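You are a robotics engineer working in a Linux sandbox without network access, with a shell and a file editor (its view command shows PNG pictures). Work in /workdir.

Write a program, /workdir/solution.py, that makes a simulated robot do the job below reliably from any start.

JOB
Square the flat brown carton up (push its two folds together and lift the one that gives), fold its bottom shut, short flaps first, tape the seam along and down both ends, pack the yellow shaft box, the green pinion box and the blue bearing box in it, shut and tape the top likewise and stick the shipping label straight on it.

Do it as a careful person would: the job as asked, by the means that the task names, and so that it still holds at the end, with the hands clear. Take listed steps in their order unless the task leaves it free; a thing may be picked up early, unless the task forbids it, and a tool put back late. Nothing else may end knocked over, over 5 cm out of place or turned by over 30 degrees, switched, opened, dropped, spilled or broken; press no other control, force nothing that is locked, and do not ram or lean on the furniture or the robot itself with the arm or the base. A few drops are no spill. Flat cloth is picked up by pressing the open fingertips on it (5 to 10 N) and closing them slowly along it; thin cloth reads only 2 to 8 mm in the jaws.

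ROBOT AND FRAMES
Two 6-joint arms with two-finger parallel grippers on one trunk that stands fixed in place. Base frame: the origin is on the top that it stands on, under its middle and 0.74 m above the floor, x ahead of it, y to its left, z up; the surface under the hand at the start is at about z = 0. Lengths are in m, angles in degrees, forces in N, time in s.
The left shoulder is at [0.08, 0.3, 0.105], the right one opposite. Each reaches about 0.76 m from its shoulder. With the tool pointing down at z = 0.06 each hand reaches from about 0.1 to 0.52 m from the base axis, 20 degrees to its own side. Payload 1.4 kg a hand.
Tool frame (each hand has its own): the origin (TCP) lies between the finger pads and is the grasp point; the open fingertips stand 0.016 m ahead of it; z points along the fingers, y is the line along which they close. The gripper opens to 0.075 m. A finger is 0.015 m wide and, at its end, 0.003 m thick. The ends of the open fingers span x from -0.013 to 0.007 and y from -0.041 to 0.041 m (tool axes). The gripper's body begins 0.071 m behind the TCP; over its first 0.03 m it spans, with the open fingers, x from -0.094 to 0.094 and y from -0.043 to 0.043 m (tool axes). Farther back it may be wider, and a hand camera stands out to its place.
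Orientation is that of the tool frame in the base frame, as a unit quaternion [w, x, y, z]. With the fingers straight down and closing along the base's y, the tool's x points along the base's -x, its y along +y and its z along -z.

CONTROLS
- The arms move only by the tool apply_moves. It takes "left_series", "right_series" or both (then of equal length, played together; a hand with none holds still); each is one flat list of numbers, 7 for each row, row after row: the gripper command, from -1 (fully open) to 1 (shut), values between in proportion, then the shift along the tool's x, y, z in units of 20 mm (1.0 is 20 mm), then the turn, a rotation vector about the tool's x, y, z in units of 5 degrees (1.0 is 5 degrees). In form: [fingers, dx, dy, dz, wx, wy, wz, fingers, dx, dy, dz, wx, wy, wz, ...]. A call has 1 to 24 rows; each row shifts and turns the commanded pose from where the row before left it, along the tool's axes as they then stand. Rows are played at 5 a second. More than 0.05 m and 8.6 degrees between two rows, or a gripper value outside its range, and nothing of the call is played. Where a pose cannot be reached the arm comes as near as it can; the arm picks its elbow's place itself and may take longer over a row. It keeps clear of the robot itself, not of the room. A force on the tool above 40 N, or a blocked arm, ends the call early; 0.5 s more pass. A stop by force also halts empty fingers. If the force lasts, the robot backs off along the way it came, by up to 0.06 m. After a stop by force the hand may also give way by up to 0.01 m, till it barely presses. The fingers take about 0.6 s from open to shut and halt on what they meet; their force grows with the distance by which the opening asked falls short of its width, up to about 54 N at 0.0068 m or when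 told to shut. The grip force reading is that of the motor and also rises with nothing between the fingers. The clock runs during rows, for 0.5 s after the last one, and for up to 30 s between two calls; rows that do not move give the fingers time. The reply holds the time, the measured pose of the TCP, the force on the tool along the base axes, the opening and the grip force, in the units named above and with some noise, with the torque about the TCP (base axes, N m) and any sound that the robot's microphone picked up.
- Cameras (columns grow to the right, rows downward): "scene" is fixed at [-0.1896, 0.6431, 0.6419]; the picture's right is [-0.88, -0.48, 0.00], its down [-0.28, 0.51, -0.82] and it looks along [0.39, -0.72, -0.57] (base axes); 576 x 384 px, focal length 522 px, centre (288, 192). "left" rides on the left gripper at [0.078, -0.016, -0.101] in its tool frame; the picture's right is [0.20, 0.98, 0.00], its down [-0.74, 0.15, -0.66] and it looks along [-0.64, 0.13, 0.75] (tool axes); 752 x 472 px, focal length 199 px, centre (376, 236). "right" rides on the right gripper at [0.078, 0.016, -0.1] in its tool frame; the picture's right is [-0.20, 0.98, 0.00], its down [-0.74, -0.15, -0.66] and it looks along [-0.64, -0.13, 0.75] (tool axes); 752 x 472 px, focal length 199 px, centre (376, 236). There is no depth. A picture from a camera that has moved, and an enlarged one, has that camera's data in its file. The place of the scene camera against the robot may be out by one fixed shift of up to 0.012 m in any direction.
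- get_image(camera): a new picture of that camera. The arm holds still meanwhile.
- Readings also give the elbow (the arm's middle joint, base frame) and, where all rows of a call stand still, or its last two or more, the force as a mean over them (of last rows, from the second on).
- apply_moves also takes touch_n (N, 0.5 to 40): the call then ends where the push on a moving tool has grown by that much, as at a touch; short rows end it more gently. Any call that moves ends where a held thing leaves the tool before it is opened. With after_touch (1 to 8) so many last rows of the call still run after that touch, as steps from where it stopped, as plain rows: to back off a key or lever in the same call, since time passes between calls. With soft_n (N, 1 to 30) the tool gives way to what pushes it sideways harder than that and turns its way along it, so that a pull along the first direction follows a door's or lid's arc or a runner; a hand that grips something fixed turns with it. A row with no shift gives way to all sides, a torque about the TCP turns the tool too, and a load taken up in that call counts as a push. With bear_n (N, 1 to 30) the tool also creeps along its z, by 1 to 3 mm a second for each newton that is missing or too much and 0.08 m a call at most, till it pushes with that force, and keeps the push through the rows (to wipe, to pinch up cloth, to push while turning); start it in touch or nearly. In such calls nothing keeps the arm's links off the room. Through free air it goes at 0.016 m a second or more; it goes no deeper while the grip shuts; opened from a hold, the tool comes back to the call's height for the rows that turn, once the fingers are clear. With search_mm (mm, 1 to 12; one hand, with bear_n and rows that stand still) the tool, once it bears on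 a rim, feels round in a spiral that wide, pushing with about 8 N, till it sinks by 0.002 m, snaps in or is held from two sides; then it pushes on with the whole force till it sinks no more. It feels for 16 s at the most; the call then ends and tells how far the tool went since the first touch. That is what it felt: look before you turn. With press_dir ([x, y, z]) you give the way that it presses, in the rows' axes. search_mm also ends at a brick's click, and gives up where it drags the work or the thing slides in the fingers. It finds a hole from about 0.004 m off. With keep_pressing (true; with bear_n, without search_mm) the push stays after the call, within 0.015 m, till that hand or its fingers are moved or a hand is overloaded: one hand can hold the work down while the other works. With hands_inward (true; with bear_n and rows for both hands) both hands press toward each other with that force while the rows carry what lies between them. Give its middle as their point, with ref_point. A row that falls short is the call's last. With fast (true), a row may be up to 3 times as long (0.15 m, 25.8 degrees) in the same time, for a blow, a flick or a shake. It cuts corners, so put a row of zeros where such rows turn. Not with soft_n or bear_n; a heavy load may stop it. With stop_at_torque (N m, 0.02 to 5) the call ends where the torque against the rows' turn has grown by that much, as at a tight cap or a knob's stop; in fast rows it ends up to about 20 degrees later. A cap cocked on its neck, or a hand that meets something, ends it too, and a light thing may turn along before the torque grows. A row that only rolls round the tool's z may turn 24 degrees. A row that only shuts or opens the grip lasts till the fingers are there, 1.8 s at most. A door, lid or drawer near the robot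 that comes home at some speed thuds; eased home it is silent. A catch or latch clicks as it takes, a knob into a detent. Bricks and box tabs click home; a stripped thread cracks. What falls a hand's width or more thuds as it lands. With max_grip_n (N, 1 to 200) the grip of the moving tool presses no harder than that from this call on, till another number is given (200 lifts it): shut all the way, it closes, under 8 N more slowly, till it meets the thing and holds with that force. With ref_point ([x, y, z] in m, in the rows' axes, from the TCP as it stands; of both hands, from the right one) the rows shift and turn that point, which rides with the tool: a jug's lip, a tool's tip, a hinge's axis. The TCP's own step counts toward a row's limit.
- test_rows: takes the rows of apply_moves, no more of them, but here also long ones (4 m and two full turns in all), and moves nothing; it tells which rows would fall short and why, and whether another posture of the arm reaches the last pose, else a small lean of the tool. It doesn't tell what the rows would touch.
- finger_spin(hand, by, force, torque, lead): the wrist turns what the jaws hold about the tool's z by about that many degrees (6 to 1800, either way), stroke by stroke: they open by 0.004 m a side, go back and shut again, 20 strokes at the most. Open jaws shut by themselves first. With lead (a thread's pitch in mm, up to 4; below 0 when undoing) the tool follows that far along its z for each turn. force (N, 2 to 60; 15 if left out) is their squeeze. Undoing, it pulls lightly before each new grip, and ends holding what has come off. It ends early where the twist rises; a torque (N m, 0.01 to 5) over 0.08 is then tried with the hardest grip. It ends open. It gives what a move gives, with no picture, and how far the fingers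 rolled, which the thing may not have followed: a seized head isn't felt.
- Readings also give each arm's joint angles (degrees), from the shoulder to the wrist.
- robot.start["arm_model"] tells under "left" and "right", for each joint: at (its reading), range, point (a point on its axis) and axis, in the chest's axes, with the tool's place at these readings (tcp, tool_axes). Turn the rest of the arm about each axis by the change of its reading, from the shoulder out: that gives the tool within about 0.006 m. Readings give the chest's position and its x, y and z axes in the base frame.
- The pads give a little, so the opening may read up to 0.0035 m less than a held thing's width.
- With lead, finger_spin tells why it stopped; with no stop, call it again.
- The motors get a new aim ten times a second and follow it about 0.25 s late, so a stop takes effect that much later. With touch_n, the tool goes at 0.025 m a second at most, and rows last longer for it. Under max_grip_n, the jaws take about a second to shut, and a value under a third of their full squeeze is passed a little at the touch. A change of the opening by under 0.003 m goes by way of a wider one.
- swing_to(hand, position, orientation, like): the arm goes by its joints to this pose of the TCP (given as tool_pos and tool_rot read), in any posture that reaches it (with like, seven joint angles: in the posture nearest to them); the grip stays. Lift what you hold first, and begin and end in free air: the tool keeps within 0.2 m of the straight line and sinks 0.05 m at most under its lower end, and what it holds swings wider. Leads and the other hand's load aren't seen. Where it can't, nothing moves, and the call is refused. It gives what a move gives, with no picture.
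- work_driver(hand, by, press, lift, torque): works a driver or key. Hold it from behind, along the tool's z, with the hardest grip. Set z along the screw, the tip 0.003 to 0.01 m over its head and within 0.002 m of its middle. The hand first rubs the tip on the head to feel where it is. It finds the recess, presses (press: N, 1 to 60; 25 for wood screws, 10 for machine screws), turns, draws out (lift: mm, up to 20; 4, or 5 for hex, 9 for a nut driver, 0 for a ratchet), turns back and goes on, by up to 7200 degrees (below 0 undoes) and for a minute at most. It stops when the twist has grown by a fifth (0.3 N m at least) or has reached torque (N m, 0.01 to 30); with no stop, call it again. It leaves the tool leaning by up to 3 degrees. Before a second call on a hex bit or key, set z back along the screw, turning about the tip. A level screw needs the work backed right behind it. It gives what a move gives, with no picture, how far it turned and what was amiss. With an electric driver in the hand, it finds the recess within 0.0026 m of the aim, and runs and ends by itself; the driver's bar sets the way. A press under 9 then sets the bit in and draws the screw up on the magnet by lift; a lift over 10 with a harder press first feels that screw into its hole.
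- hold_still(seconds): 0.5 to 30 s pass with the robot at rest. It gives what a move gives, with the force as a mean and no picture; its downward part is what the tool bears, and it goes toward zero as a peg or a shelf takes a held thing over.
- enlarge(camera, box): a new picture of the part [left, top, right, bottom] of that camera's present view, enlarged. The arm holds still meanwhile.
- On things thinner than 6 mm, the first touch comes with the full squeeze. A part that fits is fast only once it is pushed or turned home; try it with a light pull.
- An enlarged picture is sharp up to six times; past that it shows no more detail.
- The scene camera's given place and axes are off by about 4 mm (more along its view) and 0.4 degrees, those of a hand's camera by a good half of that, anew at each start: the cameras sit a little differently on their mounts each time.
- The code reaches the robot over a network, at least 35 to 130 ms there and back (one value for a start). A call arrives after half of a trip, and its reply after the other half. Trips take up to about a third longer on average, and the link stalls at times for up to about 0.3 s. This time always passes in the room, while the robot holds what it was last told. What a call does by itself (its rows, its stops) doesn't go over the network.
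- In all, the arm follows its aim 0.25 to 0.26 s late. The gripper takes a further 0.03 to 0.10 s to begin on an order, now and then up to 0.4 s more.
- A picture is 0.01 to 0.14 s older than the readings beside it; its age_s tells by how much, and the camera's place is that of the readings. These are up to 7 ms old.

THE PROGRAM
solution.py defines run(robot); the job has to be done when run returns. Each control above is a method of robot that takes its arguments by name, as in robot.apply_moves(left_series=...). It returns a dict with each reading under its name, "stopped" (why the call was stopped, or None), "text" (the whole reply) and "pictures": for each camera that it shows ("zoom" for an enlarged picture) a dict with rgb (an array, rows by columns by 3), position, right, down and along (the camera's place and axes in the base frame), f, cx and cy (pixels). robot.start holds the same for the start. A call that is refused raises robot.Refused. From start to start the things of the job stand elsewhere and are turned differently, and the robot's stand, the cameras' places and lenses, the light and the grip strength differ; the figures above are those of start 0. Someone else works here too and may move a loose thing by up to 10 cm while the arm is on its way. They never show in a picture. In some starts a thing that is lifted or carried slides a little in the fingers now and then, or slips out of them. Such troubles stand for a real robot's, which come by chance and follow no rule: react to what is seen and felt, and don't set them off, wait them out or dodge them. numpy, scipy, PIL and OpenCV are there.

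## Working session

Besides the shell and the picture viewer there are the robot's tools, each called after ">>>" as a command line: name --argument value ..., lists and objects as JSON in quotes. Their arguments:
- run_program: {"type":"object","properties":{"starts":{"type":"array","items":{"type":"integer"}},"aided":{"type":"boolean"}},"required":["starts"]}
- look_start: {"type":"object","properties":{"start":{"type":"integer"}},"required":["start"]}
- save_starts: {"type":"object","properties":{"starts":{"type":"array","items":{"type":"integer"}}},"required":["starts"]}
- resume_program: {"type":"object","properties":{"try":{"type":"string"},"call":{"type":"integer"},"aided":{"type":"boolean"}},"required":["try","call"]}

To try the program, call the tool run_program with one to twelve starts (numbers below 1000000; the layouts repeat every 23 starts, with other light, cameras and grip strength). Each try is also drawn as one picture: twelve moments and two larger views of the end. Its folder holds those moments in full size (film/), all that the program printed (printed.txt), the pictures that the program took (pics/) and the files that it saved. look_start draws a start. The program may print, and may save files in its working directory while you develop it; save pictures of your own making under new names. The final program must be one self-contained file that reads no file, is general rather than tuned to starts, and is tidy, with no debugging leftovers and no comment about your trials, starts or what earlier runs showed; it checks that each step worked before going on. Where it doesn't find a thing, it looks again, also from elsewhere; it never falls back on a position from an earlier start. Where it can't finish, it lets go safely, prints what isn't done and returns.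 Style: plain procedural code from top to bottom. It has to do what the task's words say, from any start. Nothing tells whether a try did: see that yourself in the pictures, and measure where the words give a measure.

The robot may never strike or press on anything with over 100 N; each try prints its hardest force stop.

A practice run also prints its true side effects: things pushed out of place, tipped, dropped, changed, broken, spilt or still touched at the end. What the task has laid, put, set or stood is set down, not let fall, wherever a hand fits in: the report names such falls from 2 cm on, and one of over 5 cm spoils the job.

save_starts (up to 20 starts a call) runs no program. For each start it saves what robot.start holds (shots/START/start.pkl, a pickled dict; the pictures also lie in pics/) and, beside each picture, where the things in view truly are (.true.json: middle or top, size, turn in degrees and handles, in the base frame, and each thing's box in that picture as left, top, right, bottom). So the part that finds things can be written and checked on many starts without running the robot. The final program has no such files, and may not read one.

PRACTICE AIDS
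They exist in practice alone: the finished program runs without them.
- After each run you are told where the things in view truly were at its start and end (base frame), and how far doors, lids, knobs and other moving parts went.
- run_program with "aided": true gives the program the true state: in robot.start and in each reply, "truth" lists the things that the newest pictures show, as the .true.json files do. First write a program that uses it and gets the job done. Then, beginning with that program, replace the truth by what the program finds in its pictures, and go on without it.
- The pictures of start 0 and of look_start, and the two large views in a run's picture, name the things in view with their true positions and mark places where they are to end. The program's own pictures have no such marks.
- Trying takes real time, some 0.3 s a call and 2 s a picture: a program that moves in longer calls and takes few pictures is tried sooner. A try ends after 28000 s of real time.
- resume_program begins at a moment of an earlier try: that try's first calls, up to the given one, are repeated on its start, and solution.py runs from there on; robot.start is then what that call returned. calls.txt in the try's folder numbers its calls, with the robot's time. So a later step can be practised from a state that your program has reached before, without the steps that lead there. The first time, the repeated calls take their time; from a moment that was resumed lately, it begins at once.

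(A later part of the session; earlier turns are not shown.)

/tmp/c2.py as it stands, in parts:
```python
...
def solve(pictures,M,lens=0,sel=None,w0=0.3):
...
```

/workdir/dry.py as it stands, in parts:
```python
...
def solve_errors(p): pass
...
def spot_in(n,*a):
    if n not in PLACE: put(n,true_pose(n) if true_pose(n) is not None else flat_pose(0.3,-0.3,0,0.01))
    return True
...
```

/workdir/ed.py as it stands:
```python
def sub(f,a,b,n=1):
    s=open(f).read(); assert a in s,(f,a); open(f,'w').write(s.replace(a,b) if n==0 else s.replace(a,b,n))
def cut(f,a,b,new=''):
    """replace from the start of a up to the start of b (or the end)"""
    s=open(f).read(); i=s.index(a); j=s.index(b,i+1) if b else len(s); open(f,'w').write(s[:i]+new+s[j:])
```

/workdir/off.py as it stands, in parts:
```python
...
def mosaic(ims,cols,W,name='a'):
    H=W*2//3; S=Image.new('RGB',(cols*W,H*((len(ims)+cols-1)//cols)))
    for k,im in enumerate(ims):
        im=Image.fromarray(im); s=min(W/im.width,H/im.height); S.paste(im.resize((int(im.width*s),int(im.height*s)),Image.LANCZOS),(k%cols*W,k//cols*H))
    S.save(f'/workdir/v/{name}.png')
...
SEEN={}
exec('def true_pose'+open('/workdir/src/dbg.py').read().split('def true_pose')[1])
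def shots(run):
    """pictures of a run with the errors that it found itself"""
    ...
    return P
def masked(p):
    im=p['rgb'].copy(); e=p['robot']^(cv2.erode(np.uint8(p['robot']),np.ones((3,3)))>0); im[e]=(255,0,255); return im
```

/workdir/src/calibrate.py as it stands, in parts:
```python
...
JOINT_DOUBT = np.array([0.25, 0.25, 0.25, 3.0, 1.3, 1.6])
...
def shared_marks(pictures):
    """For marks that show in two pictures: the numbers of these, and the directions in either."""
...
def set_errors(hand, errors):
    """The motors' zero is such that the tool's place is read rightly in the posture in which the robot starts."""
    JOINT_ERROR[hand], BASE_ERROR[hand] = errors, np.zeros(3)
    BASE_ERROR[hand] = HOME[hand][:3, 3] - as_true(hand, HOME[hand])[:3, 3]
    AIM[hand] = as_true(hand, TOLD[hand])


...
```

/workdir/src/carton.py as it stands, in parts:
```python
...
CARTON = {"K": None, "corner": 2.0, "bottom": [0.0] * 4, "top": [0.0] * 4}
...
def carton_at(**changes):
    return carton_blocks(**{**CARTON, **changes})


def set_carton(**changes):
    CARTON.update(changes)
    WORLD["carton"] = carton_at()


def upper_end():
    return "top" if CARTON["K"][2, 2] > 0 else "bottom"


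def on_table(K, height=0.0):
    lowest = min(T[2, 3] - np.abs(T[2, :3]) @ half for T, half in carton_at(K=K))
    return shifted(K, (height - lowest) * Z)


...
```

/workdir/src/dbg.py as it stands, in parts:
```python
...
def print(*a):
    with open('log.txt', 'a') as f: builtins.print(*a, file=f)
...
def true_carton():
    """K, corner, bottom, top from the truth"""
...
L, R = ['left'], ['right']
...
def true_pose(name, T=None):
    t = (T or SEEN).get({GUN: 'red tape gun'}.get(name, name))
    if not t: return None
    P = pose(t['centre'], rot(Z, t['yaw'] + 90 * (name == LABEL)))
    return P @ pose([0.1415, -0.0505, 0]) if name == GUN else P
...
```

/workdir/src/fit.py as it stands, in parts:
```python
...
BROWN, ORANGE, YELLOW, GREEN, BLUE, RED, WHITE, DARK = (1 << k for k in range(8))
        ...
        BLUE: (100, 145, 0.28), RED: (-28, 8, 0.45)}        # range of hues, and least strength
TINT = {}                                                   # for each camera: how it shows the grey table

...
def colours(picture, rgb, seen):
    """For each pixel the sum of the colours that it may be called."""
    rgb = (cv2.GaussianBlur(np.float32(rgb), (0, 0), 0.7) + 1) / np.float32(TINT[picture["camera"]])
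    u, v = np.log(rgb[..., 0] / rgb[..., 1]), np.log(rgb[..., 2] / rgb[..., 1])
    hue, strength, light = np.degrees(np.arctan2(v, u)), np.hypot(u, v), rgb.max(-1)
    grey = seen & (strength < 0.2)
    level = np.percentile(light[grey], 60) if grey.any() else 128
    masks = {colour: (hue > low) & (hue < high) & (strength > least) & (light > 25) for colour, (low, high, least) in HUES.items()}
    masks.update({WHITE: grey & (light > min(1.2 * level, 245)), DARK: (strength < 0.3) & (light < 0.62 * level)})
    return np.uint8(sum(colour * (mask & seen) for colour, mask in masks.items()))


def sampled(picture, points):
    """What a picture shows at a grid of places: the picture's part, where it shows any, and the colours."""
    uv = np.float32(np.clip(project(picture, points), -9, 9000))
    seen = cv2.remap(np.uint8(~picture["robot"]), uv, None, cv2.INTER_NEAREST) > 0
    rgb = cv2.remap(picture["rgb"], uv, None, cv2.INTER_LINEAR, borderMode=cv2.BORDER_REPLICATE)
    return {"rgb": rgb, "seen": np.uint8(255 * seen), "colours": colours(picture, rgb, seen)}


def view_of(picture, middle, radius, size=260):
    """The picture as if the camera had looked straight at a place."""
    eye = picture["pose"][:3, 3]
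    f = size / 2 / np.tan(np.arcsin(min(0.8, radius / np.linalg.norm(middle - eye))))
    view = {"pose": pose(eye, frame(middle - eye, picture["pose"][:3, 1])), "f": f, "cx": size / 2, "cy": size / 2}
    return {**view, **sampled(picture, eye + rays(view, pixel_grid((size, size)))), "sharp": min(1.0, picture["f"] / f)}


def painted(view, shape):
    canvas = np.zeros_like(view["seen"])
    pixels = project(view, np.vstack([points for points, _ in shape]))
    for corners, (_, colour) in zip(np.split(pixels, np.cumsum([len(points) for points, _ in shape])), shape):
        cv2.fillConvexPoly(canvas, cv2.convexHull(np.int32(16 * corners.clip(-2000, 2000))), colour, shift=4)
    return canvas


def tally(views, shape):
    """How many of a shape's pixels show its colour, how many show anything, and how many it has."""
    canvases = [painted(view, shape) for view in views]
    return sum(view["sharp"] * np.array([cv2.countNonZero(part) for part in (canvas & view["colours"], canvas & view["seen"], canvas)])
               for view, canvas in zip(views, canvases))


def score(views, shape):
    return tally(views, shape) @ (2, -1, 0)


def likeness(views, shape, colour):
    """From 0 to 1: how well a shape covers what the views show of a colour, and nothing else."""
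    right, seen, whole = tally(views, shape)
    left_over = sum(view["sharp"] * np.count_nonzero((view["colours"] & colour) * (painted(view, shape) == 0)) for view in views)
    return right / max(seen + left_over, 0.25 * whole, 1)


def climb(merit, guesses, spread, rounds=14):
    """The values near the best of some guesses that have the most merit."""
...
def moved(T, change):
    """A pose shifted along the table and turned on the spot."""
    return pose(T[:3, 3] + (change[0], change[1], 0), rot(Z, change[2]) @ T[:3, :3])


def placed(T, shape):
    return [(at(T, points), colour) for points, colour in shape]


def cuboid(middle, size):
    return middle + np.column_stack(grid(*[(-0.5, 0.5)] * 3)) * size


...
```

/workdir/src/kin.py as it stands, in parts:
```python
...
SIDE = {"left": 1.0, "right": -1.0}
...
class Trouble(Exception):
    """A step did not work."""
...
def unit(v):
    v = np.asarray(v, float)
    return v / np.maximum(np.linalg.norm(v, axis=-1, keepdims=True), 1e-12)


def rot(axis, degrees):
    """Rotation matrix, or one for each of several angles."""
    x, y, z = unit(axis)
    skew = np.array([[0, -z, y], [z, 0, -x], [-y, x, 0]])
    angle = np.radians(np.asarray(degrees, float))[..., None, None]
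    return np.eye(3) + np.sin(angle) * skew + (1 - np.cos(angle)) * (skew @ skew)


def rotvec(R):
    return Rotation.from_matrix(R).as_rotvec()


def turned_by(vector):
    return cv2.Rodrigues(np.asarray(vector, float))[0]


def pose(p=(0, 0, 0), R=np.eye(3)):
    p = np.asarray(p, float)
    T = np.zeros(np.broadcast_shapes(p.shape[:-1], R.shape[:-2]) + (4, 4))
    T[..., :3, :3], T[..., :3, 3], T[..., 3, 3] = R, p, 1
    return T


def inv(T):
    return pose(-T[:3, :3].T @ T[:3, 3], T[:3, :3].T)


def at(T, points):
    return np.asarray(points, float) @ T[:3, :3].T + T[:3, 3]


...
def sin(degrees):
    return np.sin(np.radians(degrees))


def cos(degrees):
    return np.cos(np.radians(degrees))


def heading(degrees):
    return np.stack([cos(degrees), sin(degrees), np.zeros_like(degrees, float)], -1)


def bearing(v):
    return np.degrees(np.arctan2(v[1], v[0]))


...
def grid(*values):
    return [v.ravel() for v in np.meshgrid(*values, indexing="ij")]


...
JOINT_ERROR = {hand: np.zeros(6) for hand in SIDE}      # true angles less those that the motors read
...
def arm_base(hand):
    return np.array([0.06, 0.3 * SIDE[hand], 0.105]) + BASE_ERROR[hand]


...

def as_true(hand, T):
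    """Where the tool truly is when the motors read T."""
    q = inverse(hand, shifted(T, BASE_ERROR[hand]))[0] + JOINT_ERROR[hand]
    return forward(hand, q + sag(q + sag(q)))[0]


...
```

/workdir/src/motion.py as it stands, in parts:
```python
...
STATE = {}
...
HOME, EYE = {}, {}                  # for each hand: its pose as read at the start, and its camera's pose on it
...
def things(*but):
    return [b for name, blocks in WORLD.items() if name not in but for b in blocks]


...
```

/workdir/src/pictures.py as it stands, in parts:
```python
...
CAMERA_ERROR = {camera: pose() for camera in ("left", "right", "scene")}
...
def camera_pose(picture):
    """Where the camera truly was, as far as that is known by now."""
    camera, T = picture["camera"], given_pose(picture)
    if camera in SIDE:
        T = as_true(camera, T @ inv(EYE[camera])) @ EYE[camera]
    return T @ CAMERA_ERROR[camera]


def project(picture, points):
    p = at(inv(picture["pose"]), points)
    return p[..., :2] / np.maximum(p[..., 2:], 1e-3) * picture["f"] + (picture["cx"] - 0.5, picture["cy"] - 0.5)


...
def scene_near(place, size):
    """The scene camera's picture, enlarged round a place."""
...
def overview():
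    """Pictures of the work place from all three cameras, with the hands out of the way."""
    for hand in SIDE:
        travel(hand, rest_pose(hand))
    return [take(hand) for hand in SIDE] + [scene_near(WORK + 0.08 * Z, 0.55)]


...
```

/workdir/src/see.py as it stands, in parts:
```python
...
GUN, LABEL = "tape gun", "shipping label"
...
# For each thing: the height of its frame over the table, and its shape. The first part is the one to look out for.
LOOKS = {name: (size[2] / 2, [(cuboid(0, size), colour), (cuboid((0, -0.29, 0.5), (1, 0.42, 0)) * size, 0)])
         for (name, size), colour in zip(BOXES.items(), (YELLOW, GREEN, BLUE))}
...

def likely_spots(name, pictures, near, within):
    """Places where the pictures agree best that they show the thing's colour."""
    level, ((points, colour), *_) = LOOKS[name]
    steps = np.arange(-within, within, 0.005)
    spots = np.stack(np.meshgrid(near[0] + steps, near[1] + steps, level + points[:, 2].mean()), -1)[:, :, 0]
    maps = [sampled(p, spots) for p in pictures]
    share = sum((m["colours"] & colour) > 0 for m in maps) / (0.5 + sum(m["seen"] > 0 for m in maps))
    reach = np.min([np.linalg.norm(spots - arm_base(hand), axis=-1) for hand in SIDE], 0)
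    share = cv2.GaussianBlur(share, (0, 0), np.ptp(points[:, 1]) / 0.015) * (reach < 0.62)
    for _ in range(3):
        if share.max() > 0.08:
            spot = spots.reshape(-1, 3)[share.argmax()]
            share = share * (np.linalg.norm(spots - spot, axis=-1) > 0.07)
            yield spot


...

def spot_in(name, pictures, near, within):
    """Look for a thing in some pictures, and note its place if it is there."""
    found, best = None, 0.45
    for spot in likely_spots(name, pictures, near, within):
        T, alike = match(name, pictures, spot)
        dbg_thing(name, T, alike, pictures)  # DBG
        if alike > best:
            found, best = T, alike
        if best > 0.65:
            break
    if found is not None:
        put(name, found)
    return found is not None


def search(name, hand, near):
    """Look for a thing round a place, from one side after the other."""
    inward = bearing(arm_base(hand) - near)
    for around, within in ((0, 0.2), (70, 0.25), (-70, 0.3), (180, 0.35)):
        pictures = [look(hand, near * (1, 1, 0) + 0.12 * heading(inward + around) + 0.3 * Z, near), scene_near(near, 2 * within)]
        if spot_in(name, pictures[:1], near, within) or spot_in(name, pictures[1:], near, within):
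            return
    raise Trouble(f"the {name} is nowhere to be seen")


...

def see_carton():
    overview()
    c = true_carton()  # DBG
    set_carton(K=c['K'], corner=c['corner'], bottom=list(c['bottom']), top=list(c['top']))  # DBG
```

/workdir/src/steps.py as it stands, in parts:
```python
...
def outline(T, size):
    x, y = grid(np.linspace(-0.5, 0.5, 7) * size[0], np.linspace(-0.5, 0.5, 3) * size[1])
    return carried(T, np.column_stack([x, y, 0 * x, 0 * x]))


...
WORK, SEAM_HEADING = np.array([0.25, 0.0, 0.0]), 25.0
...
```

View /workdir/v/a.png

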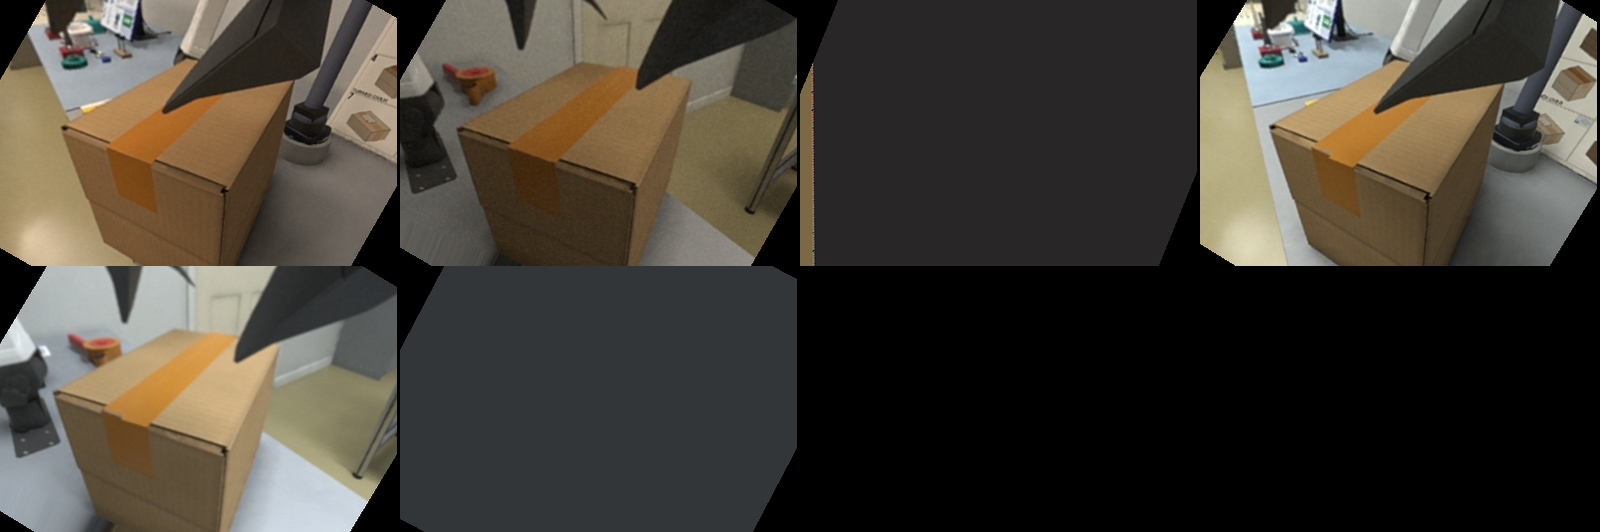

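```bash
cd /workdir && cat > /tmp/e.py <<'E'
exec(open('/workdir/ed.py').read())
cut('src/see.py','def see_carton():',None,'''# ---------------------------------------------------------------- finding the carton

def carton_shape(**changes):
    return [(at(T, cuboid(0, 2 * half)), BROWN) for T, half in carton_at(**changes)]


def carton_views(pictures, middle, radius):
    """Views of a place, less what the other things may hide."""
    views = [view_of(p, middle, radius) for p in pictures]
    for view in views:
        free = painted(view, [(at(T, cuboid(0, 2 * half + 0.008)), 1) for T, half in things("carton", "behind")]) == 0
        view.update(seen=view["seen"] * free, colours=view["colours"] * free)
    return views


def match_carton(views, K, reach):
    """The pose like K, and the corner angle, at which the carton's outline fits best, and how well it does."""
    loose = not any(CARTON["bottom"][k] > 60 for k in (0, 2))

    def state(change):
        corner = np.clip(CARTON["corner"] + change[3], *((2, 135) if loose else (86, 94)))
        return {"K": on_table(moved(K, change), corner=corner), "corner": corner}

    def merit(change):
        return score(views, carton_shape(**state(change)))

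    guesses = np.random.default_rng(0).uniform(-1, 1, (int(3000 * reach), 4)) * (reach, reach, 600 * reach, 400 * reach)
    found = state(climb(merit, [np.zeros(4), *guesses], (0.012, 0.012, 5, 5)))
    return likeness(views, carton_shape(**found), BROWN), found


def see_flaps(views):
    """Correct the angles of the upper flaps where the outline clearly speaks against them."""
    end = upper_end()
    for k in range(4):
        options = [[a if i == k else b for i, b in enumerate(CARTON[end])] for a in (CARTON[end][k], 0, 25, 50, 90)]
        merits = np.array([score(views, carton_shape(**{end: angles})) for angles in options])
        print("      flap", k, CARTON[end][k], (100 * merits / merits[0] - 100).round(1)) if merits.max() > 1.003 * merits[0] else 0  # DBG
        if merits.max() > 1.01 * merits[0]:
            set_carton(**{end: options[merits.argmax()]})


def see_carton(*others):
    """Look where the carton is: about where it should be, or else at one of some other poses."""
    for reach in (0.02, 0.15):
        pictures = overview()
        views = carton_views(pictures, CARTON["K"][:3, 3], 0.27 + reach / 2)
        alike, found = max((match_carton(views, K, reach) for K in (CARTON["K"], *others)), key=lambda result: result[0])
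        dbg_carton(alike, found)  # DBG
        if alike > (0.85 if reach < 0.1 else 0.7):
            set_carton(**found)
            if abs(CARTON["K"][2, 2]) > 0.9:
                see_flaps(views)
            return pictures
    raise Trouble("the carton can't be made out")


def slots_show(pictures, K):
    """How much darker it is where the slots between the upper flaps of a flat carton would be."""
    x, z = np.meshgrid(np.linspace(-0.055, -0.015, 41), [s * v for s in (1, -1) for v in np.linspace(0.065, 0.125, 10)])
    depths = [0.0]
    for p in pictures:
        strip = sampled(p, at(K, np.stack([x, 0 * x - 0.006, z], -1)))
        rows = strip["rgb"][strip["seen"].all(1)][..., 0] + 1.0
        depths += list(1 - rows.min(1) / np.median(rows, 1))
    return np.mean(depths)


def find_flat_carton(pictures):
    """Find it by its outline. The fold that rises is the one farther from the slots."""
    for spot in likely_spots(BROWN, 0.01, 0.25, pictures, 0.2 * X, 0.7):
        views = sorted(carton_views(pictures, spot, 0.32), key=lambda view: -np.count_nonzero(view["colours"] & BROWN))[:8]
        set_carton(K=pose(spot, rot(X, -90)))
        rough = max((moved(CARTON["K"], (0, 0, yaw)) for yaw in range(0, 180, 10)), key=lambda K: score(views, carton_shape(K=K)))
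        alike, found = match_carton(views, rough, 0.04)
        dbg_carton(alike, found); print("   slots", [slots_show(pictures, moved(found["K"], (0, 0, a))).round(2) for a in (0, 180)])  # DBG
        if alike > 0.7:
            set_carton(K=max((moved(found["K"], (0, 0, yaw)) for yaw in (0, 180)), key=lambda K: slots_show(pictures, K)))
            return
    raise Trouble("the flat carton is nowhere to be seen")
''')
cut('src/see.py','def likely_spots','def spot_in','''def likely_spots(colour, height, width, pictures, near, within):
    """Places where the pictures agree best that they show a patch of a colour."""
    steps = np.arange(-within, within, 0.005)
    spots = np.stack(np.meshgrid(near[0] + steps, near[1] + steps, height), -1)[:, :, 0]
    maps = [sampled(p, spots) for p in pictures]
    share = sum((m["colours"] & colour) > 0 for m in maps) / (0.5 + sum(m["seen"] > 0 for m in maps))
    reach = np.min([np.linalg.norm(spots - arm_base(hand), axis=-1) for hand in SIDE], 0)
    share = cv2.GaussianBlur(share, (0, 0), width / 0.015) * (reach < 0.62)
    for _ in range(3):
        if share.max() > 0.08:
            spot = spots.reshape(-1, 3)[share.argmax()]
            share = share * (np.linalg.norm(spots - spot, axis=-1) > max(0.07, width))
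            yield spot


def match(name, pictures, spot):
    """The pose near a spot at which a thing fits the pictures best, and how well it does."""
    level, shape = LOOKS[name]
    key, colour, extent = shape[0][0].mean(0), shape[0][1], np.ptp(shape[0][0], axis=0)
    radius = 0.03 + extent[0] / 2 + max(np.linalg.norm(points - key, axis=1).max() for points, _ in shape)
    views = [view_of(p, spot, radius) for p in pictures]
    views = sorted(views, key=lambda view: -view["sharp"] * np.count_nonzero(view["colours"][80:180, 80:180] & colour))[:5]
    if name != LABEL:       # glare tells nothing of what lies under it
        views = [dict(view, seen=view["seen"] * (view["colours"] != WHITE)) for view in views]

    def lying(change):
        return moved(pose((*spot[:2], level)), change) @ pose(-key * (1, 1, 0))

    def merit(change):
        return score(views, placed(lying(change), shape))

    rough = []
    for quarter in range(0, 360, 90):
        along, aside, yaw = grid(np.linspace(-0.4, 0.4, 3) * extent[0], (-0.015, 0, 0.015), quarter + np.arange(0, 90, 15))
        guesses = along[:, None] * heading(yaw) + aside[:, None] * heading(yaw + 90) + np.outer(yaw, Z)
        rough.append(climb(merit, guesses, (0.01, 0.01, 8), 5))
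    T = lying(climb(merit, rough, (0.005, 0.005, 3)))
    return T, likeness(views, placed(T, shape), colour * (colour != DARK))


''')
sub('src/see.py','''    for spot in likely_spots(name, pictures, near, within):''','''    level, ((points, colour), *_) = LOOKS[name]
    for spot in likely_spots(colour, level + points[:, 2].mean(), np.ptp(points[:, 1]), pictures, near, within):''')
sub('src/see.py','            search(name, hand, near)\n    see_carton()','            search(name, hand, near)\n    find_flat_carton(pictures)')
sub('src/carton.py','''def on_table(K, height=0.0):
    lowest = min(T[2, 3] - np.abs(T[2, :3]) @ half for T, half in carton_at(K=K))''','''def on_table(K, height=0.0, **changes):
    lowest = min(T[2, 3] - np.abs(T[2, :3]) @ half for T, half in carton_at(K=K, **changes))''')
sub('src/pictures.py','''from all three cameras, with the hands out of the way''','''from both hands at rest''')
sub('src/pictures.py',''' + [scene_near(WORK + 0.08 * Z, 0.55)]''','')
open('src/dbg.py','a').write('''def dbg_carton(alike, found):
    c = STATE.get('true carton') or (true_carton() if STATE.get('truth') else {}); s = f"   carton {alike:.2f} c{found['corner']:.0f}"
    if c.get('fresh'): s += f" err {((found['K'][:3,3]-c['K'][:3,3])*1000).round().astype(int)} {np.degrees(rotvec(found['K'][:3,:3]@c['K'][:3,:3].T)).round().astype(int)} c{found['corner']-c['corner']:.1f}"
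    else: s += f" {found['K'][:3,3].round(3)} {bearing(found['K'][:3,0]):.0f}"
    print(s)
''')
E
python3 /tmp/e.py; cat > /tmp/v2.py <<'E'
exec(open('/workdir/off.py').read())
import time
for run in sys.argv[1:]:
    P=shots(run); print(run)
    for i,p in enumerate(P[:-1]):
        if i>22 and p['camera']=='left' and P[i+1]['camera']=='right' and P[i+1]['n']==p['n']+1:
            for k in ('CARTON','WORLD'): globals()[k].clear(); globals()[k].update(p['snap'][k])
            STATE['true carton']=P[i+1]['carton']; t=time.time(); print(str(p['tag'])[:11].ljust(11),end='')
            overview=lambda: P[i:i+2]
            try: find_flat_carton(P[:22]) if CARTON['K'] is None else see_carton()
            except Trouble as e: print(e)
    print(time.time()-t)
E
python3 /tmp/v2.py 059_start11 059_start7 059_start19
```

```text
059_start11
calibrated    carton 0.93 c2 err [-6  1  0] [0 0 0] c0.0
   slots [np.float64(0.36), np.float64(0.03)]
cleared       carton 0.96 c2 err [-5  3  0] [0 0 1] c0.0
drawn         carton 0.88 c93 err [-5  7  2] [ 0  0 91] c14.2
squared       carton 0.96 c77 err [-5  0  0] [0 0 0] c-0.7
squared       carton 0.94 c71 err [-3  0  1] [ 0  0 -1] c-3.1
bottom up     carton 0.91 c86 err [-2  1  1] [ 0  0 -1] c-1.9
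short flaps   carton 0.95 c86 err [-3 -1  0] [0 0 2] c-1.7
yawed         carton 0.93 c87 err [-3 -1  1] [0 0 2] c-2.7
gun ready     carton 0.94 c87 err [-4 -2  1] [0 0 1] c-2.5
taped         carton 0.95 c90 err [-4  0  1] [ 0  0 -1] c0.4
on end        carton 0.94 c93 err [-5 -1  1] [0 0 2] c2.9
0.7895016670227051
059_start7
calibrated    carton 0.91 c2 err [-7  0  0] [0 0 0] c0.0
   slots [np.float64(0.42), np.float64(0.02)]
cleared       carton 0.95 c2 err [-6 -1  0] [0 0 0] c0.0
cleared       carton 0.96 c2 err [-7  0  0] [0 0 1] c0.0
drawn         carton 0.92 c71 err [-6 15 -3] [ 0  0 -2] c-10.3
squared       carton 0.95 c80 err [-4 -1  0] [0 0 1] c-1.0
squared       carton 0.94 c74 err [-3 -1  1] [0 0 0] c-3.5
bottom up     carton 0.67 c86 err [-1 25  1] [   0    0 -141] c44.8
   carton 0.72 c86 err [-30  12   1] [  0   0 -34] c44.8
      flap 3 0 [ 0.   0.   1.3 -3.2 -5.7]
short flaps   carton 0.95 c42 err [-3 -2  1] [0 0 0] c-0.2
short flaps   carton 0.95 c39 err [-2  0  1] [0 0 1] c-1.1
short flaps   carton 0.95 c39 err [-4 -1  1] [0 0 0] c-0.8
short flaps   carton 0.95 c39 err [-5  0  1] [0 0 1] c-0.9
0.8380317687988281
059_start19
calibrated    carton 0.95 c2 err [-6  3  0] [0 0 0] c0.0
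   slots [np.float64(0.42), np.float64(0.02)]
cleared       carton 0.95 c2 err [-7  2  0] [0 0 0] c0.0
drawn         carton 0.85 c96 err [-2 29  0] [0 0 1] c8.9
squared       carton 0.95 c91 err [-4  0  0] [0 0 0] c-0.4
squared       carton 0.93 c95 err [-4  2  1] [0 0 0] c0.5
bottom up     carton 0.91 c91 err [-2  1  0] [ 0  0 -1] c-0.3
short flaps   carton 0.95 c86 err [-2  1  0] [0 0 1] c-1.7
yawed         carton 0.92 c86 err [-2  2  0] [0 0 2] c-2.9
gun ready     carton 0.95 c86 err [-4  1  1] [0 0 0] c-1.7
taped         carton 0.93 c90 err [-4  4  1] [-2  0  0] c1.9
on end        carton 0.95 c90 err [-3  1  1] [0 0 0] c2.5
0.7931005954742432
```

```bash
cd /workdir && cat > /tmp/c1.py <<'E'
exec(open('/workdir/off.py').read())
G=np.zeros(6)
def sag(q):
    p=np.sum(q[1:4]); R=rot(Y,p)@rot(X,-q[4])@rot(Z,-q[5])
    return np.array([0,G[0]*(sin(q[1])+0.6*sin(q[1]+q[2]-14)),G[1]*sin(q[1]+q[2]-14),sin(p)*(1+G[2]+G[5]*(cos(q[4])-1)),G[3]*cos(p)*sin(q[4]),G[4]*R[2,1]])
for run in ('059_start4','059_start7','059_start11','059_start19'):
    P=shots(run)[:22]; i,j,first,second=shared_marks(P)
    def misses(x):
        G[:]=x[24:]*(0.5,0.5,0.7,1,1,1)
        for hand, part in zip(SIDE, x[:24].reshape(2, -1)):
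            set_errors(hand, part[:6] * JOINT_DOUBT)
            CAMERA_ERROR[hand] = pose(0.002 * part[6:9], turned_by(0.004 * part[9:]))
        eyes = np.array([camera_pose(p) for p in P])
        across = unit(eyes[i, :3, 3] - eyes[j, :3, 3])
        a, b = np.einsum("nij,nj->ni", eyes[i, :3, :3], first), np.einsum("nij,nj->ni", eyes[j, :3, :3], second)
        return np.sum(np.cross(a, b) * across, 1) / np.sqrt(2.001 - np.sum(a * across, 1) ** 2 - np.sum(b * across, 1) ** 2)
    x=np.zeros(30)
    for scale in (0.04, 0.025, 0.015, 0.008, 0.004, 0.003, 0.002, 0.002):
        now = misses(x); weights = 0.3 / scale / (1 + (now / scale) ** 2)
        slopes = np.array([(misses(x + 0.01 * e) - now) * 100 * weights for e in np.eye(30)])
        H=slopes @ slopes.T + np.eye(30); x = x - np.linalg.solve(H, slopes @ (weights * now) + x)
    print(run,np.mean(np.abs(misses(x))<0.003).round(2),G.round(2),np.sqrt(np.diag(np.linalg.inv(H)))[24:].round(2),*[JOINT_ERROR[h].round(1) for h in SIDE])
E
python3 /tmp/c1.py
```

```text
059_start4 0.79 [ 0.03  0.24 -0.46  0.36  0.03  0.2 ] [0.84 0.78 0.16 0.08 0.06 0.24] [-0.1  0.1  0.   1.9 -1.7 -1. ] [ 0.   0.1  0.1  3.1 -0.9  0.1]
059_start7 0.77 [ 0.05  0.49 -0.51  0.43  0.07  0.31] [0.79 0.73 0.14 0.08 0.05 0.18] [ 0.2  0.1  0.1  0.3 -0.9  1. ] [-0.   0.1  0.  -2.1  1.5  1.2]
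059_start11 0.81 [-0.02  0.45 -0.55  0.45  0.04  0.37] [0.77 0.75 0.13 0.07 0.05 0.2 ] [ 0.1  0.1  0.1 -0.3 -0.9  1.7] [-0.2  0.1  0.1  1.9  1.   0.3]
059_start19 0.78 [ 0.04  0.42 -0.6   0.36  0.06  0.23] [0.84 0.75 0.15 0.09 0.06 0.23] [ 0.2  0.2  0.1  2.5 -0.8  0.7] [-0.2  0.1  0.   0.5  0.4 -0.7]
```

```bash
cd /workdir && cat > /tmp/e.py <<'E'
exec(open('/workdir/ed.py').read())
cut('src/kin.py','def sag(q):','def as_true','''def sag(q):
    """The degrees by which the elbow and the wrist give under the arm's own weight, unseen by the motors."""
    pitch = np.sum(q[1:4])
    return 0.4 * np.array([0, 0, sin(q[1] + q[2] - 14), sin(pitch) * (0.5 + 0.7 * cos(q[4])), cos(pitch) * sin(q[4]), 0])


''')
sub('off.py',"def masked(p):",'''def recal(P):
    solve_errors(P[:22])
    for p in P: p['pose']=camera_pose(p)
def masked(p):''')
E
python3 /tmp/e.py; sed -i 's/P=shots(run); print(run)/P=shots(run); recal(P)/' /tmp/v2.py; python3 /tmp/v2.py 059_start11 059_start7 059_start19 | grep -v "slots\|drawn" | awk '{printf "%s |", $0} /calibration/{print ""}' | sed 's/  */ /g; s/carton//g; s/err//g' | fold -w 200
cat > /tmp/v3.py <<'E'
exec(open('/workdir/off.py').read())
import time
for run in sys.argv[1:]:
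    P=shots(run); recal(P); SEEN.clear()
    for p in P[:22]: SEEN.update(p['truth'])
    t=time.time()
    for n in LOOKS: spot_in(n,P[:22],true_pose(n)[:3,3],0.3)
    print(time.time()-t)
    for p in P[23:]:
        if p['camera']!='scene':
            tcp=(p['pose']@inv(EYE[p['camera']]))[:3,3]; SEEN.update(p['truth'])
            for n in LOOKS:
                T=true_pose(n); c=at(T,LOOKS[n][1][0][0].mean(0))
                if np.linalg.norm(c[:2]-tcp[:2])<(0.1 if n==GUN else 0.055) and tcp[2]<0.12: spot_in(n,[p],c,0.12)
E
python3 /tmp/v3.py 059_start4 059_start7 059_start11 059_start19 | sed 's/   saw //; s/ [a-z]* box//; s/\[[^]]*\] //' | paste - - - | sed 's/  */ /g'
```

```text
 calibration 5866 0.81 [ 0.1 0.1 0.1 -0.3 -0.9 1.7] [-0.2 0.1 0.1 1.9 1. 0.3] |
calibrated  0.93 c2  [-4 2 0] [0 0 0] c0.0 |cleared  0.96 c2  [-2 0 0] [0 0 0] c0.0 |squared  0.96 c78  [0 1 0] [0 0 0] c-0.5 |squared  0.94 c72  [1 1 1] [ 0 0 -1] c-2.9 |bottom up  0.91 c86  [2 1 1] 
[ 0 0 -1] c-1.9 |short flaps  0.95 c86  [1 0 0] [0 0 2] c-1.7 |yawed  0.93 c88  [1 1 1] [0 0 1] c-2.1 |gun ready  0.94 c88  [0 0 1] [0 0 1] c-1.8 |taped  0.95 c90  [0 0 0] [ 0 0 -1] c0.1 |on end  0.95
 c92  [-1 0 1] [0 0 1] c2.0 |0.788815975189209 | calibration 5630 0.77 [ 0.3 0.1 0.1 0.4 -0.9 1.1] [-0.1 0. 0. -2. 1.5 1.2] |
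calibrated  0.91 c2  [-5 0 0] [0 0 0] c0.0 |cleared  0.94 c2  [-2 -1 0] [0 0 0] c0.0 |cleared  0.95 c2  [-3 -1 0] [0 0 0] c0.0 |  0.87 c79  [-4 0 0] [ 0 0 -93] c-2.4 |squared  0.95 c80  [-1 0 0] [0 0 
1] c-1.3 |squared  0.94 c74  [ 2 -2 1] [ 0 0 -1] c-3.6 |bottom up  0.67 c86  [ 3 26 1] [ 0 0 -141] c44.8 |  0.72 c86  [-30 7 1] [ 0 0 -33] c44.8 | flap 3 0 [ 0. 0. 1. -3.1 -5.5] |short flaps  0.95 c42
  [ 1 -1 1] [0 0 0] c-0.1 |short flaps  0.94 c39  [ 2 -1 1] [0 0 0] c-0.3 |short flaps  0.95 c39  [ 0 -1 1] [0 0 0] c-0.5 |short flaps  0.95 c39  [-1 -1 1] [0 0 1] c-1.3 |0.8374531269073486 | calibrat
ion 4190 0.78 [ 0.2 0.2 0.1 2.5 -0.8 0.7] [-0.2 0.1 0. 0.5 0.4 -0.7] |
calibrated  0.95 c2  [-4 2 0] [0 0 0] c0.0 |cleared  0.95 c2  [-3 1 0] [0 0 0] c0.0 |  0.87 c81  [-3 10 -1] [ 0 0 -92] c-6.7 |squared  0.95 c91  [1 2 0] [0 0 0] c-0.3 |squared  0.93 c95  [1 2 1] [0 0 
0] c0.9 |bottom up  0.91 c91  [1 2 0] [ 0 0 -1] c0.0 |short flaps  0.95 c86  [2 3 0] [0 0 1] c-1.7 |yawed  0.93 c86  [1 2 0] [0 0 2] c-2.9 |gun ready  0.95 c86  [1 3 1] [0 0 0] c-1.7 |taped  0.94 c90 
 [0 5 1] [-2 0 0] c2.3 |on end  0.95 c90  [1 1 1] [0 0 0] c2.4 |0.8312218189239502 | calibration 4563 0.79 [ 0. 0.1 0.1 3.1 -0.9 0.1]	yellow 22 0.91 err [-5 -1] -1.7	green 22 0.75 err [-2 -1] -0.5
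blue 22 0.77 err [0 3] 0.0	tape gun 22 0.79 err [3 2] 0.1	shipping label 22 0.91 err [2 2] -0.2
3.3927063941955566	yellow right 0.75 err [-8 46] -0.7	yellow right 0.56 err [-15 89] -0.3
 calibration 5630 0.77 [-0.1 0. 0. -2. 1.5 1.2]	yellow 22 0.87 err [-1 -1] 0.1	green 22 0.73 err [ 2 -2] 0.6
blue 22 0.74 err [-4 -4] -1.9	tape gun 22 0.75 err [0 1] -0.1	shipping label 22 0.92 err [-1 -1] -0.1
3.4477837085723877	yellow right 0.91 err [-1 0] 0.3	green right 0.75 err [-1 -1] 1.7
blue right 0.82 err [-1 -2] 0.3	blue right 0.78 err [22 -2] -179.3	 calibration 5866 0.81 [-0.2 0.1 0.1 1.9 1. 0.3]
yellow 22 0.84 err [-1 1] -1.0	green 22 0.77 err [-3 -2] -0.8	blue 22 0.58 err [-14 -18] -176.1
tape gun 22 0.77 err [-1 2] 0.3	shipping label 22 0.91 err [-2 0] 0.4	3.5440616607666016
yellow right 0.93 err [-1 3] -0.5	green right 0.60 err [-2 -1] 0.5	green right 0.82 err [-3 -3] 0.1
green right 0.61 err [-2 -1] 0.5	green right 0.81 err [-3 -3] 0.6	blue right 0.83 err [-2 2] 0.1
blue right 0.82 err [-1 2] 0.3	tape gun left 0.92 err [0 4] 0.4	yellow right 0.86 err [-82 -2] -0.4
 calibration 4190 0.78 [-0.2 0.1 0. 0.5 0.4 -0.7]	yellow 22 0.87 err [-1 -2] -1.3	green 22 0.75 err [-3 -1] -0.5
blue 22 0.76 err [-3 0] 0.3	tape gun 22 0.74 err [1 4] -0.3	shipping label 22 0.87 err [0 1] 0.6
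3.5139811038970947	yellow right 0.74 err [-22 43] 0.1	yellow right 0.61 err [-1 -1] 0.7
yellow right 0.84 err [-2 0] 0.1	yellow right 0.78 err [-16 30] 0.1	yellow right 0.63 err [-31 64] 0.3
yellow right 0.78 err [-19 38] -0.1	blue right 0.62 err [-2 1] 0.2	blue right 0.60 err [-1 0] -0.8
blue right 0.77 err [-2 2] 0.5	tape gun left 0.85 err [-2 4] 0.8	yellow right 0.77 err [-5 3] 0.7
yellow right 0.81 err [-2 3] 0.2	yellow right 0.88 err [-2 3] 0.2	yellow right 0.78 err [ -2 -15] 178.8
yellow right 0.84 err [-2 3] 0.5		
```

```bash
cd /workdir && cat > /tmp/m.py <<'E'
exec(open('/workdir/off.py').read())
ims=[]
_l=likeness
def likeness(views,shape,colour):
    v=views[0]; im=v['rgb'].copy(); im[(v['colours']&colour)>0]//=np.uint8([2,1,1]); im[v['seen']==0]//=np.uint8([1,3,1])
    for sh,col in ((shape,(255,0,0)),(placed(true_pose(n),LOOKS[n][1]),(0,0,255))):
        m=np.uint8(painted(v,sh)>0); im[(m-cv2.erode(m,np.ones((3,3))))>0]=col; print(tally(views,sh).round())
    ims.append(im[40:220]); return 0.9
for run,tag,k,n in (('059_start4','surveyed',0,'yellow shaft box'),('059_start11','upright',0,'yellow shaft box'),('059_start7','surveyed',3,'blue bearing box')):
    P=shots(run); p=[p for p in P if p['tag']==tag][k]; SEEN.update(p['truth']); spot_in(n,[p],true_pose(n)[:3,3],0.12)
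P=shots('059_start11'); SEEN.update(P[22]['truth']); spot_in(n,P[:22],true_pose(n)[:3,3],0.3)
mosaic(ims,4,400)
E
python3 /tmp/m.py
```

```text
[596. 790. 829.]
[ 525. 1007. 1096.]
   saw yellow shaft box right [ 0.092 -0.053] 0.90 err [-11  47] -0.3
[ 817.  879. 2593.]
[ 713. 1169. 1278.]
   saw yellow shaft box right [ 0.172 -0.372] 0.90 err [-84  -4] -0.2
[1757. 2285. 2560.]
[1376. 2339. 2442.]
   saw blue bearing box right [ 0.198 -0.161] 0.90 err [21 -3] -179.6
[1290. 1924. 4400.]
[1609. 2637. 4516.]
   saw blue bearing box 22 [ 0.149 -0.228] 0.90 err [-13 -17] -175.9
```

View /workdir/v/a.png

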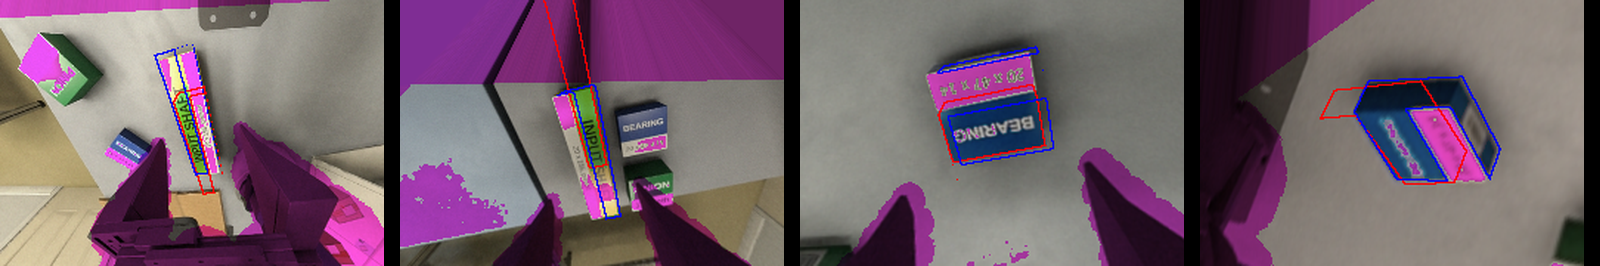

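```bash
cd /workdir && cat > /tmp/e.py <<'E'
exec(open('/workdir/ed.py').read())
cut('src/fit.py','def painted(view, shape):','def tally','''def hulls(view, shape):
    pixels = np.int32(16 * project(view, np.vstack([points for points, _ in shape])).clip(-2000, 2000))
    return [cv2.convexHull(corners) for corners in np.split(pixels, np.cumsum([len(points) for points, _ in shape])[:-1])]


def painted(view, shape):
    canvas = np.zeros_like(view["seen"])
    for hull, (_, colour) in zip(hulls(view, shape), shape):
        cv2.fillConvexPoly(canvas, hull, colour, shift=4)
    return canvas


def edges(view):
    """Above 0 where a view shows an edge and below 0 where it is even."""
    blur = 0.6 + 0.6 / view["sharp"]
    light = cv2.GaussianBlur(np.log(np.float32(view["rgb"]) + 20), (0, 0), blur)
    step = np.hypot(*np.gradient(light, axis=(0, 1))).max(-1) * blur
    return (np.tanh(step / 0.09) - 0.45) * (view["seen"] > 0)


def along_edges(view, shape):
    canvas = np.zeros_like(view["seen"])
    for hull in hulls(view, shape):
        cv2.fillConvexPoly(canvas, hull, 0, shift=4)
        cv2.polylines(canvas, [hull], True, 1, shift=4)
    return view["sharp"] * view["edges"][canvas > 0].sum()


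''')
cut('src/see.py','    if name != LABEL: ','    def lying','''    views = [dict(view, edges=edges(view)) for view in views]

''')
sub('src/see.py','''        return score(views, placed(lying(change), shape))
''','''        there = placed(lying(change), shape)
        return score(views, there) + 12 * sum(along_edges(view, there) for view in views)
''')
sub('src/see.py','[(cuboid(0, size), colour), (cuboid((0, -0.29','[(cuboid(0, size), colour), (cuboid(0.5 * Z, (1, 1, 0)) * size, colour), (cuboid((0, -0.29')
E
python3 /tmp/e.py; python3 /tmp/v3.py 059_start4 059_start7 059_start11 059_start19 | grep -v calib| sed 's/   saw //; s/ [a-z]* box//; s/\[[^]]*\] //' | paste - - - - | sed 's/  */ /g; s/err//g'
```

```text
yellow 22 0.86  [-3 1] -1.7	green 22 0.72  [-1 0] -0.2	blue 22 0.71  [0 2] 0.1	tape gun 22 0.78  [4 3] 0.3
shipping label 22 0.91  [2 3] -0.3	6.821133852005005	yellow right 0.57  [0 4] 0.2	yellow right 0.70  [-8 44] 0.2
yellow right 0.48  [-9 54] 0.2	yellow 22 0.85  [-1 -1] 0.1	green 22 0.66  [ 1 -2] 0.6	blue 22 0.68  [-3 -3] 0.6
tape gun 22 0.75  [ 0 -1] 0.3	shipping label 22 0.92  [-1 0] -0.4	5.8024749755859375	yellow right 0.85  [ 0 -2] 0.8
green right 0.64  [-1 -1] 1.4	blue right 0.76  [ 0 -3] 0.7	blue right 0.68  [ 0 -4] 0.4	yellow 22 0.82  [-1 1] -0.8
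green 22 0.71  [-3 -1] -0.5	blue 22 0.60  [ 0 -1] 0.5	tape gun 22 0.76  [-1 1] 0.2	shipping label 22 0.91  [-2 0] 0.1
6.431384801864624	yellow right 0.90  [0 1] 0.3	green right 0.58  [-2 -1] 0.3	green right 0.76  [-2 -2] 0.5
green right 0.59  [-1 -1] 0.8	green right 0.75  [-2 -2] 0.2	blue right 0.76  [-1 2] -1.6	blue right 0.74  [-1 1] -0.4
tape gun left 0.92  [0 4] 0.4	yellow right 0.74  [-57 -2] 0.2	yellow 22 0.82  [-1 4] -0.4	green 22 0.68  [-3 -1] -1.4
blue 22 0.72  [-2 0] -2.3	tape gun 22 0.73  [1 3] 0.1	shipping label 22 0.87  [0 1] 0.6	6.397978782653809
yellow right 0.63  [-14 28] 0.8	yellow right 0.60  [-1 0] 1.0	yellow right 0.60  [-15 28] 1.6	yellow right 0.48  [-20 39] 0.8
yellow right 0.69  [-30 62] -0.1	yellow right 0.60  [-1 0] -0.4	yellow right 0.54  [-2 0] 0.2	yellow right 0.72  [-2 0] 0.1
yellow right 0.53  [-18 36] 0.9	yellow right 0.70  [-13 25] 0.7	blue right 0.60  [-1 0] -0.6	blue right 0.59  [-1 0] -1.2
blue right 0.77  [-2 1] -0.5	tape gun left 0.84  [-1 5] 0.2	yellow right 0.73  [-3 2] 0.6	yellow right 0.78  [-3 2] 0.0
yellow right 0.86  [-2 3] 0.5	yellow right 0.85  [-2 3] 0.1	yellow right 0.82  [-2 3] 0.5	
```

```bash
cd /workdir && cat > /tmp/m.py <<'E'
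exec(open('/workdir/off.py').read())
for run in ('059_start4','059_start7','059_start11','059_start19'):
    P=shots(run); out=[]
    for p in P[11:13]:
        s=sampled(p,np.stack(np.meshgrid(np.linspace(0.2,0.3,5),np.linspace(-0.55,-0.6,5),0),-1)[:,:,0]); rgb=np.median(s['rgb'].reshape(-1,3),0)/TINT['right']; u,v=np.log(rgb[[0,2]]/rgb[1]); out+=[(np.degrees(np.arctan2(v,u)).round(),np.hypot(u,v).round(2),rgb.max().round())]
    print(np.array(out).ravel())
E
python3 /tmp/m.py
cat > /tmp/e.py <<'E'
exec(open('/workdir/ed.py').read())
cut('src/fit.py','HUES = ','TINT = ','''# For each colour: its range of hues, and its least strength where it is darker and where it is lighter than the table.
HUES = {BROWN: (-67, -45, 0.23, 0.23), ORANGE: (-70, -45, 0.66, 0.66), YELLOW: (-98, -72, 0.55, 0.12),
        GREEN: (-162, -122, 0.33, 0.12), BLUE: (100, 145, 0.33, 0.45), RED: (-28, 8, 0.45, 0.3)}
''')
sub('src/fit.py','TINT = {}                                                   #','TINT = {}       #')
cut('src/fit.py','    masks = {colour','    masks.update','''    masks = {colour: (hue > low) & (hue < high) & (strength > np.interp(light / level, (0.9, 1.2), least)) & (light > 25)
             for colour, (low, high, *least) in HUES.items()}
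''')
sub('src/see.py','''    views = [dict(view, edges=edges(view)) for view in views]
''','''    # Glare tells nothing of the colour under it.
    views = [dict(view, edges=edges(view), seen=view["seen"] * ((view["colours"] != WHITE) | (name == LABEL))) for view in views]
''')
E
python3 /tmp/e.py; python3 /tmp/v3.py 059_start4 059_start7 059_start11 059_start19 | grep "right\|left" | sed 's/   saw //; s/ [a-z]* box//; s/\[[^]]*\] //' | paste - - - - - | sed 's/  */ /g; s/err//g; s/right//g'
```

```text
[134.     0.12 190.   133.     0.12 233.  ]
[133.     0.09 198.   140.     0.1  181.  ]
[136.     0.11 168.   135.     0.12 182.  ]
[ 141.      0.09  224.   -158.      0.06  249.  ]
yellow  0.63  [-1 4] 0.0	yellow  0.79  [0 3] -0.2	yellow  0.71  [-1 2] -0.7	yellow  0.86  [ 0 -2] 0.5	green  0.82  [-1 -1] 1.3
blue  0.76  [ 0 -3] 0.5	blue  0.66  [ 0 -4] 0.8	yellow  0.88  [0 1] -0.2	green  0.59  [-1 -1] 0.2	green  0.78  [-2 -2] 0.5
green  0.60  [-1 -1] 0.8	green  0.78  [-2 -2] 0.2	blue  0.80  [-2 2] -0.9	blue  0.79  [-1 1] -0.1	tape gun left 0.92  [0 4] 0.4
yellow  0.80  [-1 14] -179.9	yellow  0.84  [-1 -1] 1.0	yellow  0.79  [-2 2] -0.6	yellow  0.66  [-29 62] -0.4	yellow  0.89  [-2 0] -0.1
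yellow  0.83  [-2 1] 1.1	yellow  0.88  [-1 -1] 0.3	blue  0.55  [-1 1] -0.3	blue  0.56  [-1 0] -1.2	blue  0.73  [-2 1] -0.8
tape gun left 0.87  [-1 5] 0.2	yellow  0.87  [-3 2] 0.6	yellow  0.93  [-2 2] 0.3	yellow  0.92  [-2 3] 0.6	yellow  0.93  [-2 3] 0.6
yellow  0.92  [-2 3] 0.3				
```

```bash
cd /workdir && cat > /tmp/v4.py <<'E'
exec(open('/workdir/off.py').read())
ims=[]
_l=likeness
def likeness(views,shape,colour):
    tru=placed(true_pose(n),LOOKS[n][1])
    if np.linalg.norm(shape[0][0].mean(0)-tru[0][0].mean(0))>0.008:
        v=views[0]; im=v['rgb'].copy(); im[(v['colours']&colour)>0]//=np.uint8([2,1,1]); im[v['seen']==0]//=np.uint8([1,3,1])
        for sh,col in ((shape,(255,0,0)),(tru,(0,0,255))):
            m=np.uint8(painted(v,sh)>0); im[(m-cv2.erode(m,np.ones((3,3))))>0]=col; print(tally(views,sh).round(),along_edges(v,sh))
        ims.extend([v['rgb'][40:220],im[40:220],np.uint8(np.dstack([v['edges']*255+115]*3))[40:220]])
    return 0.9
def dbg_thing(*a): pass
for run in sys.argv[1:]:
    P=shots(run); recal(P)
    for p in P[:22]: SEEN.update(p['truth'])
    for p in P[23:]:
        if p['camera']!='scene':
            tcp=(p['pose']@inv(EYE[p['camera']]))[:3,3]; SEEN.update(p['truth'])
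            for n in LOOKS:
                T=true_pose(n); c=at(T,LOOKS[n][1][0][0].mean(0))
                if np.linalg.norm(c[:2]-tcp[:2])<(0.1 if n==GUN else 0.055) and tcp[2]<0.12: spot_in(n,[p],c,0.12)
mosaic(ims,3,390)
E
python3 /tmp/v4.py 059_start11 059_start19
```

```text
   calibration 5866 0.81 [ 0.1  0.1  0.1 -0.3 -0.9  1.7] [-0.2  0.1  0.1  1.9  1.   0.3]
[1052. 1217. 1299.] 147.85289
[ 971. 1234. 1298.] 160.1207
   calibration 4190 0.78 [ 0.2  0.2  0.1  2.5 -0.8  0.7] [-0.2  0.1  0.   0.5  0.4 -0.7]
[ 713.  971. 1596.] 84.55757
[ 699.  852. 1078.] 104.6901
```

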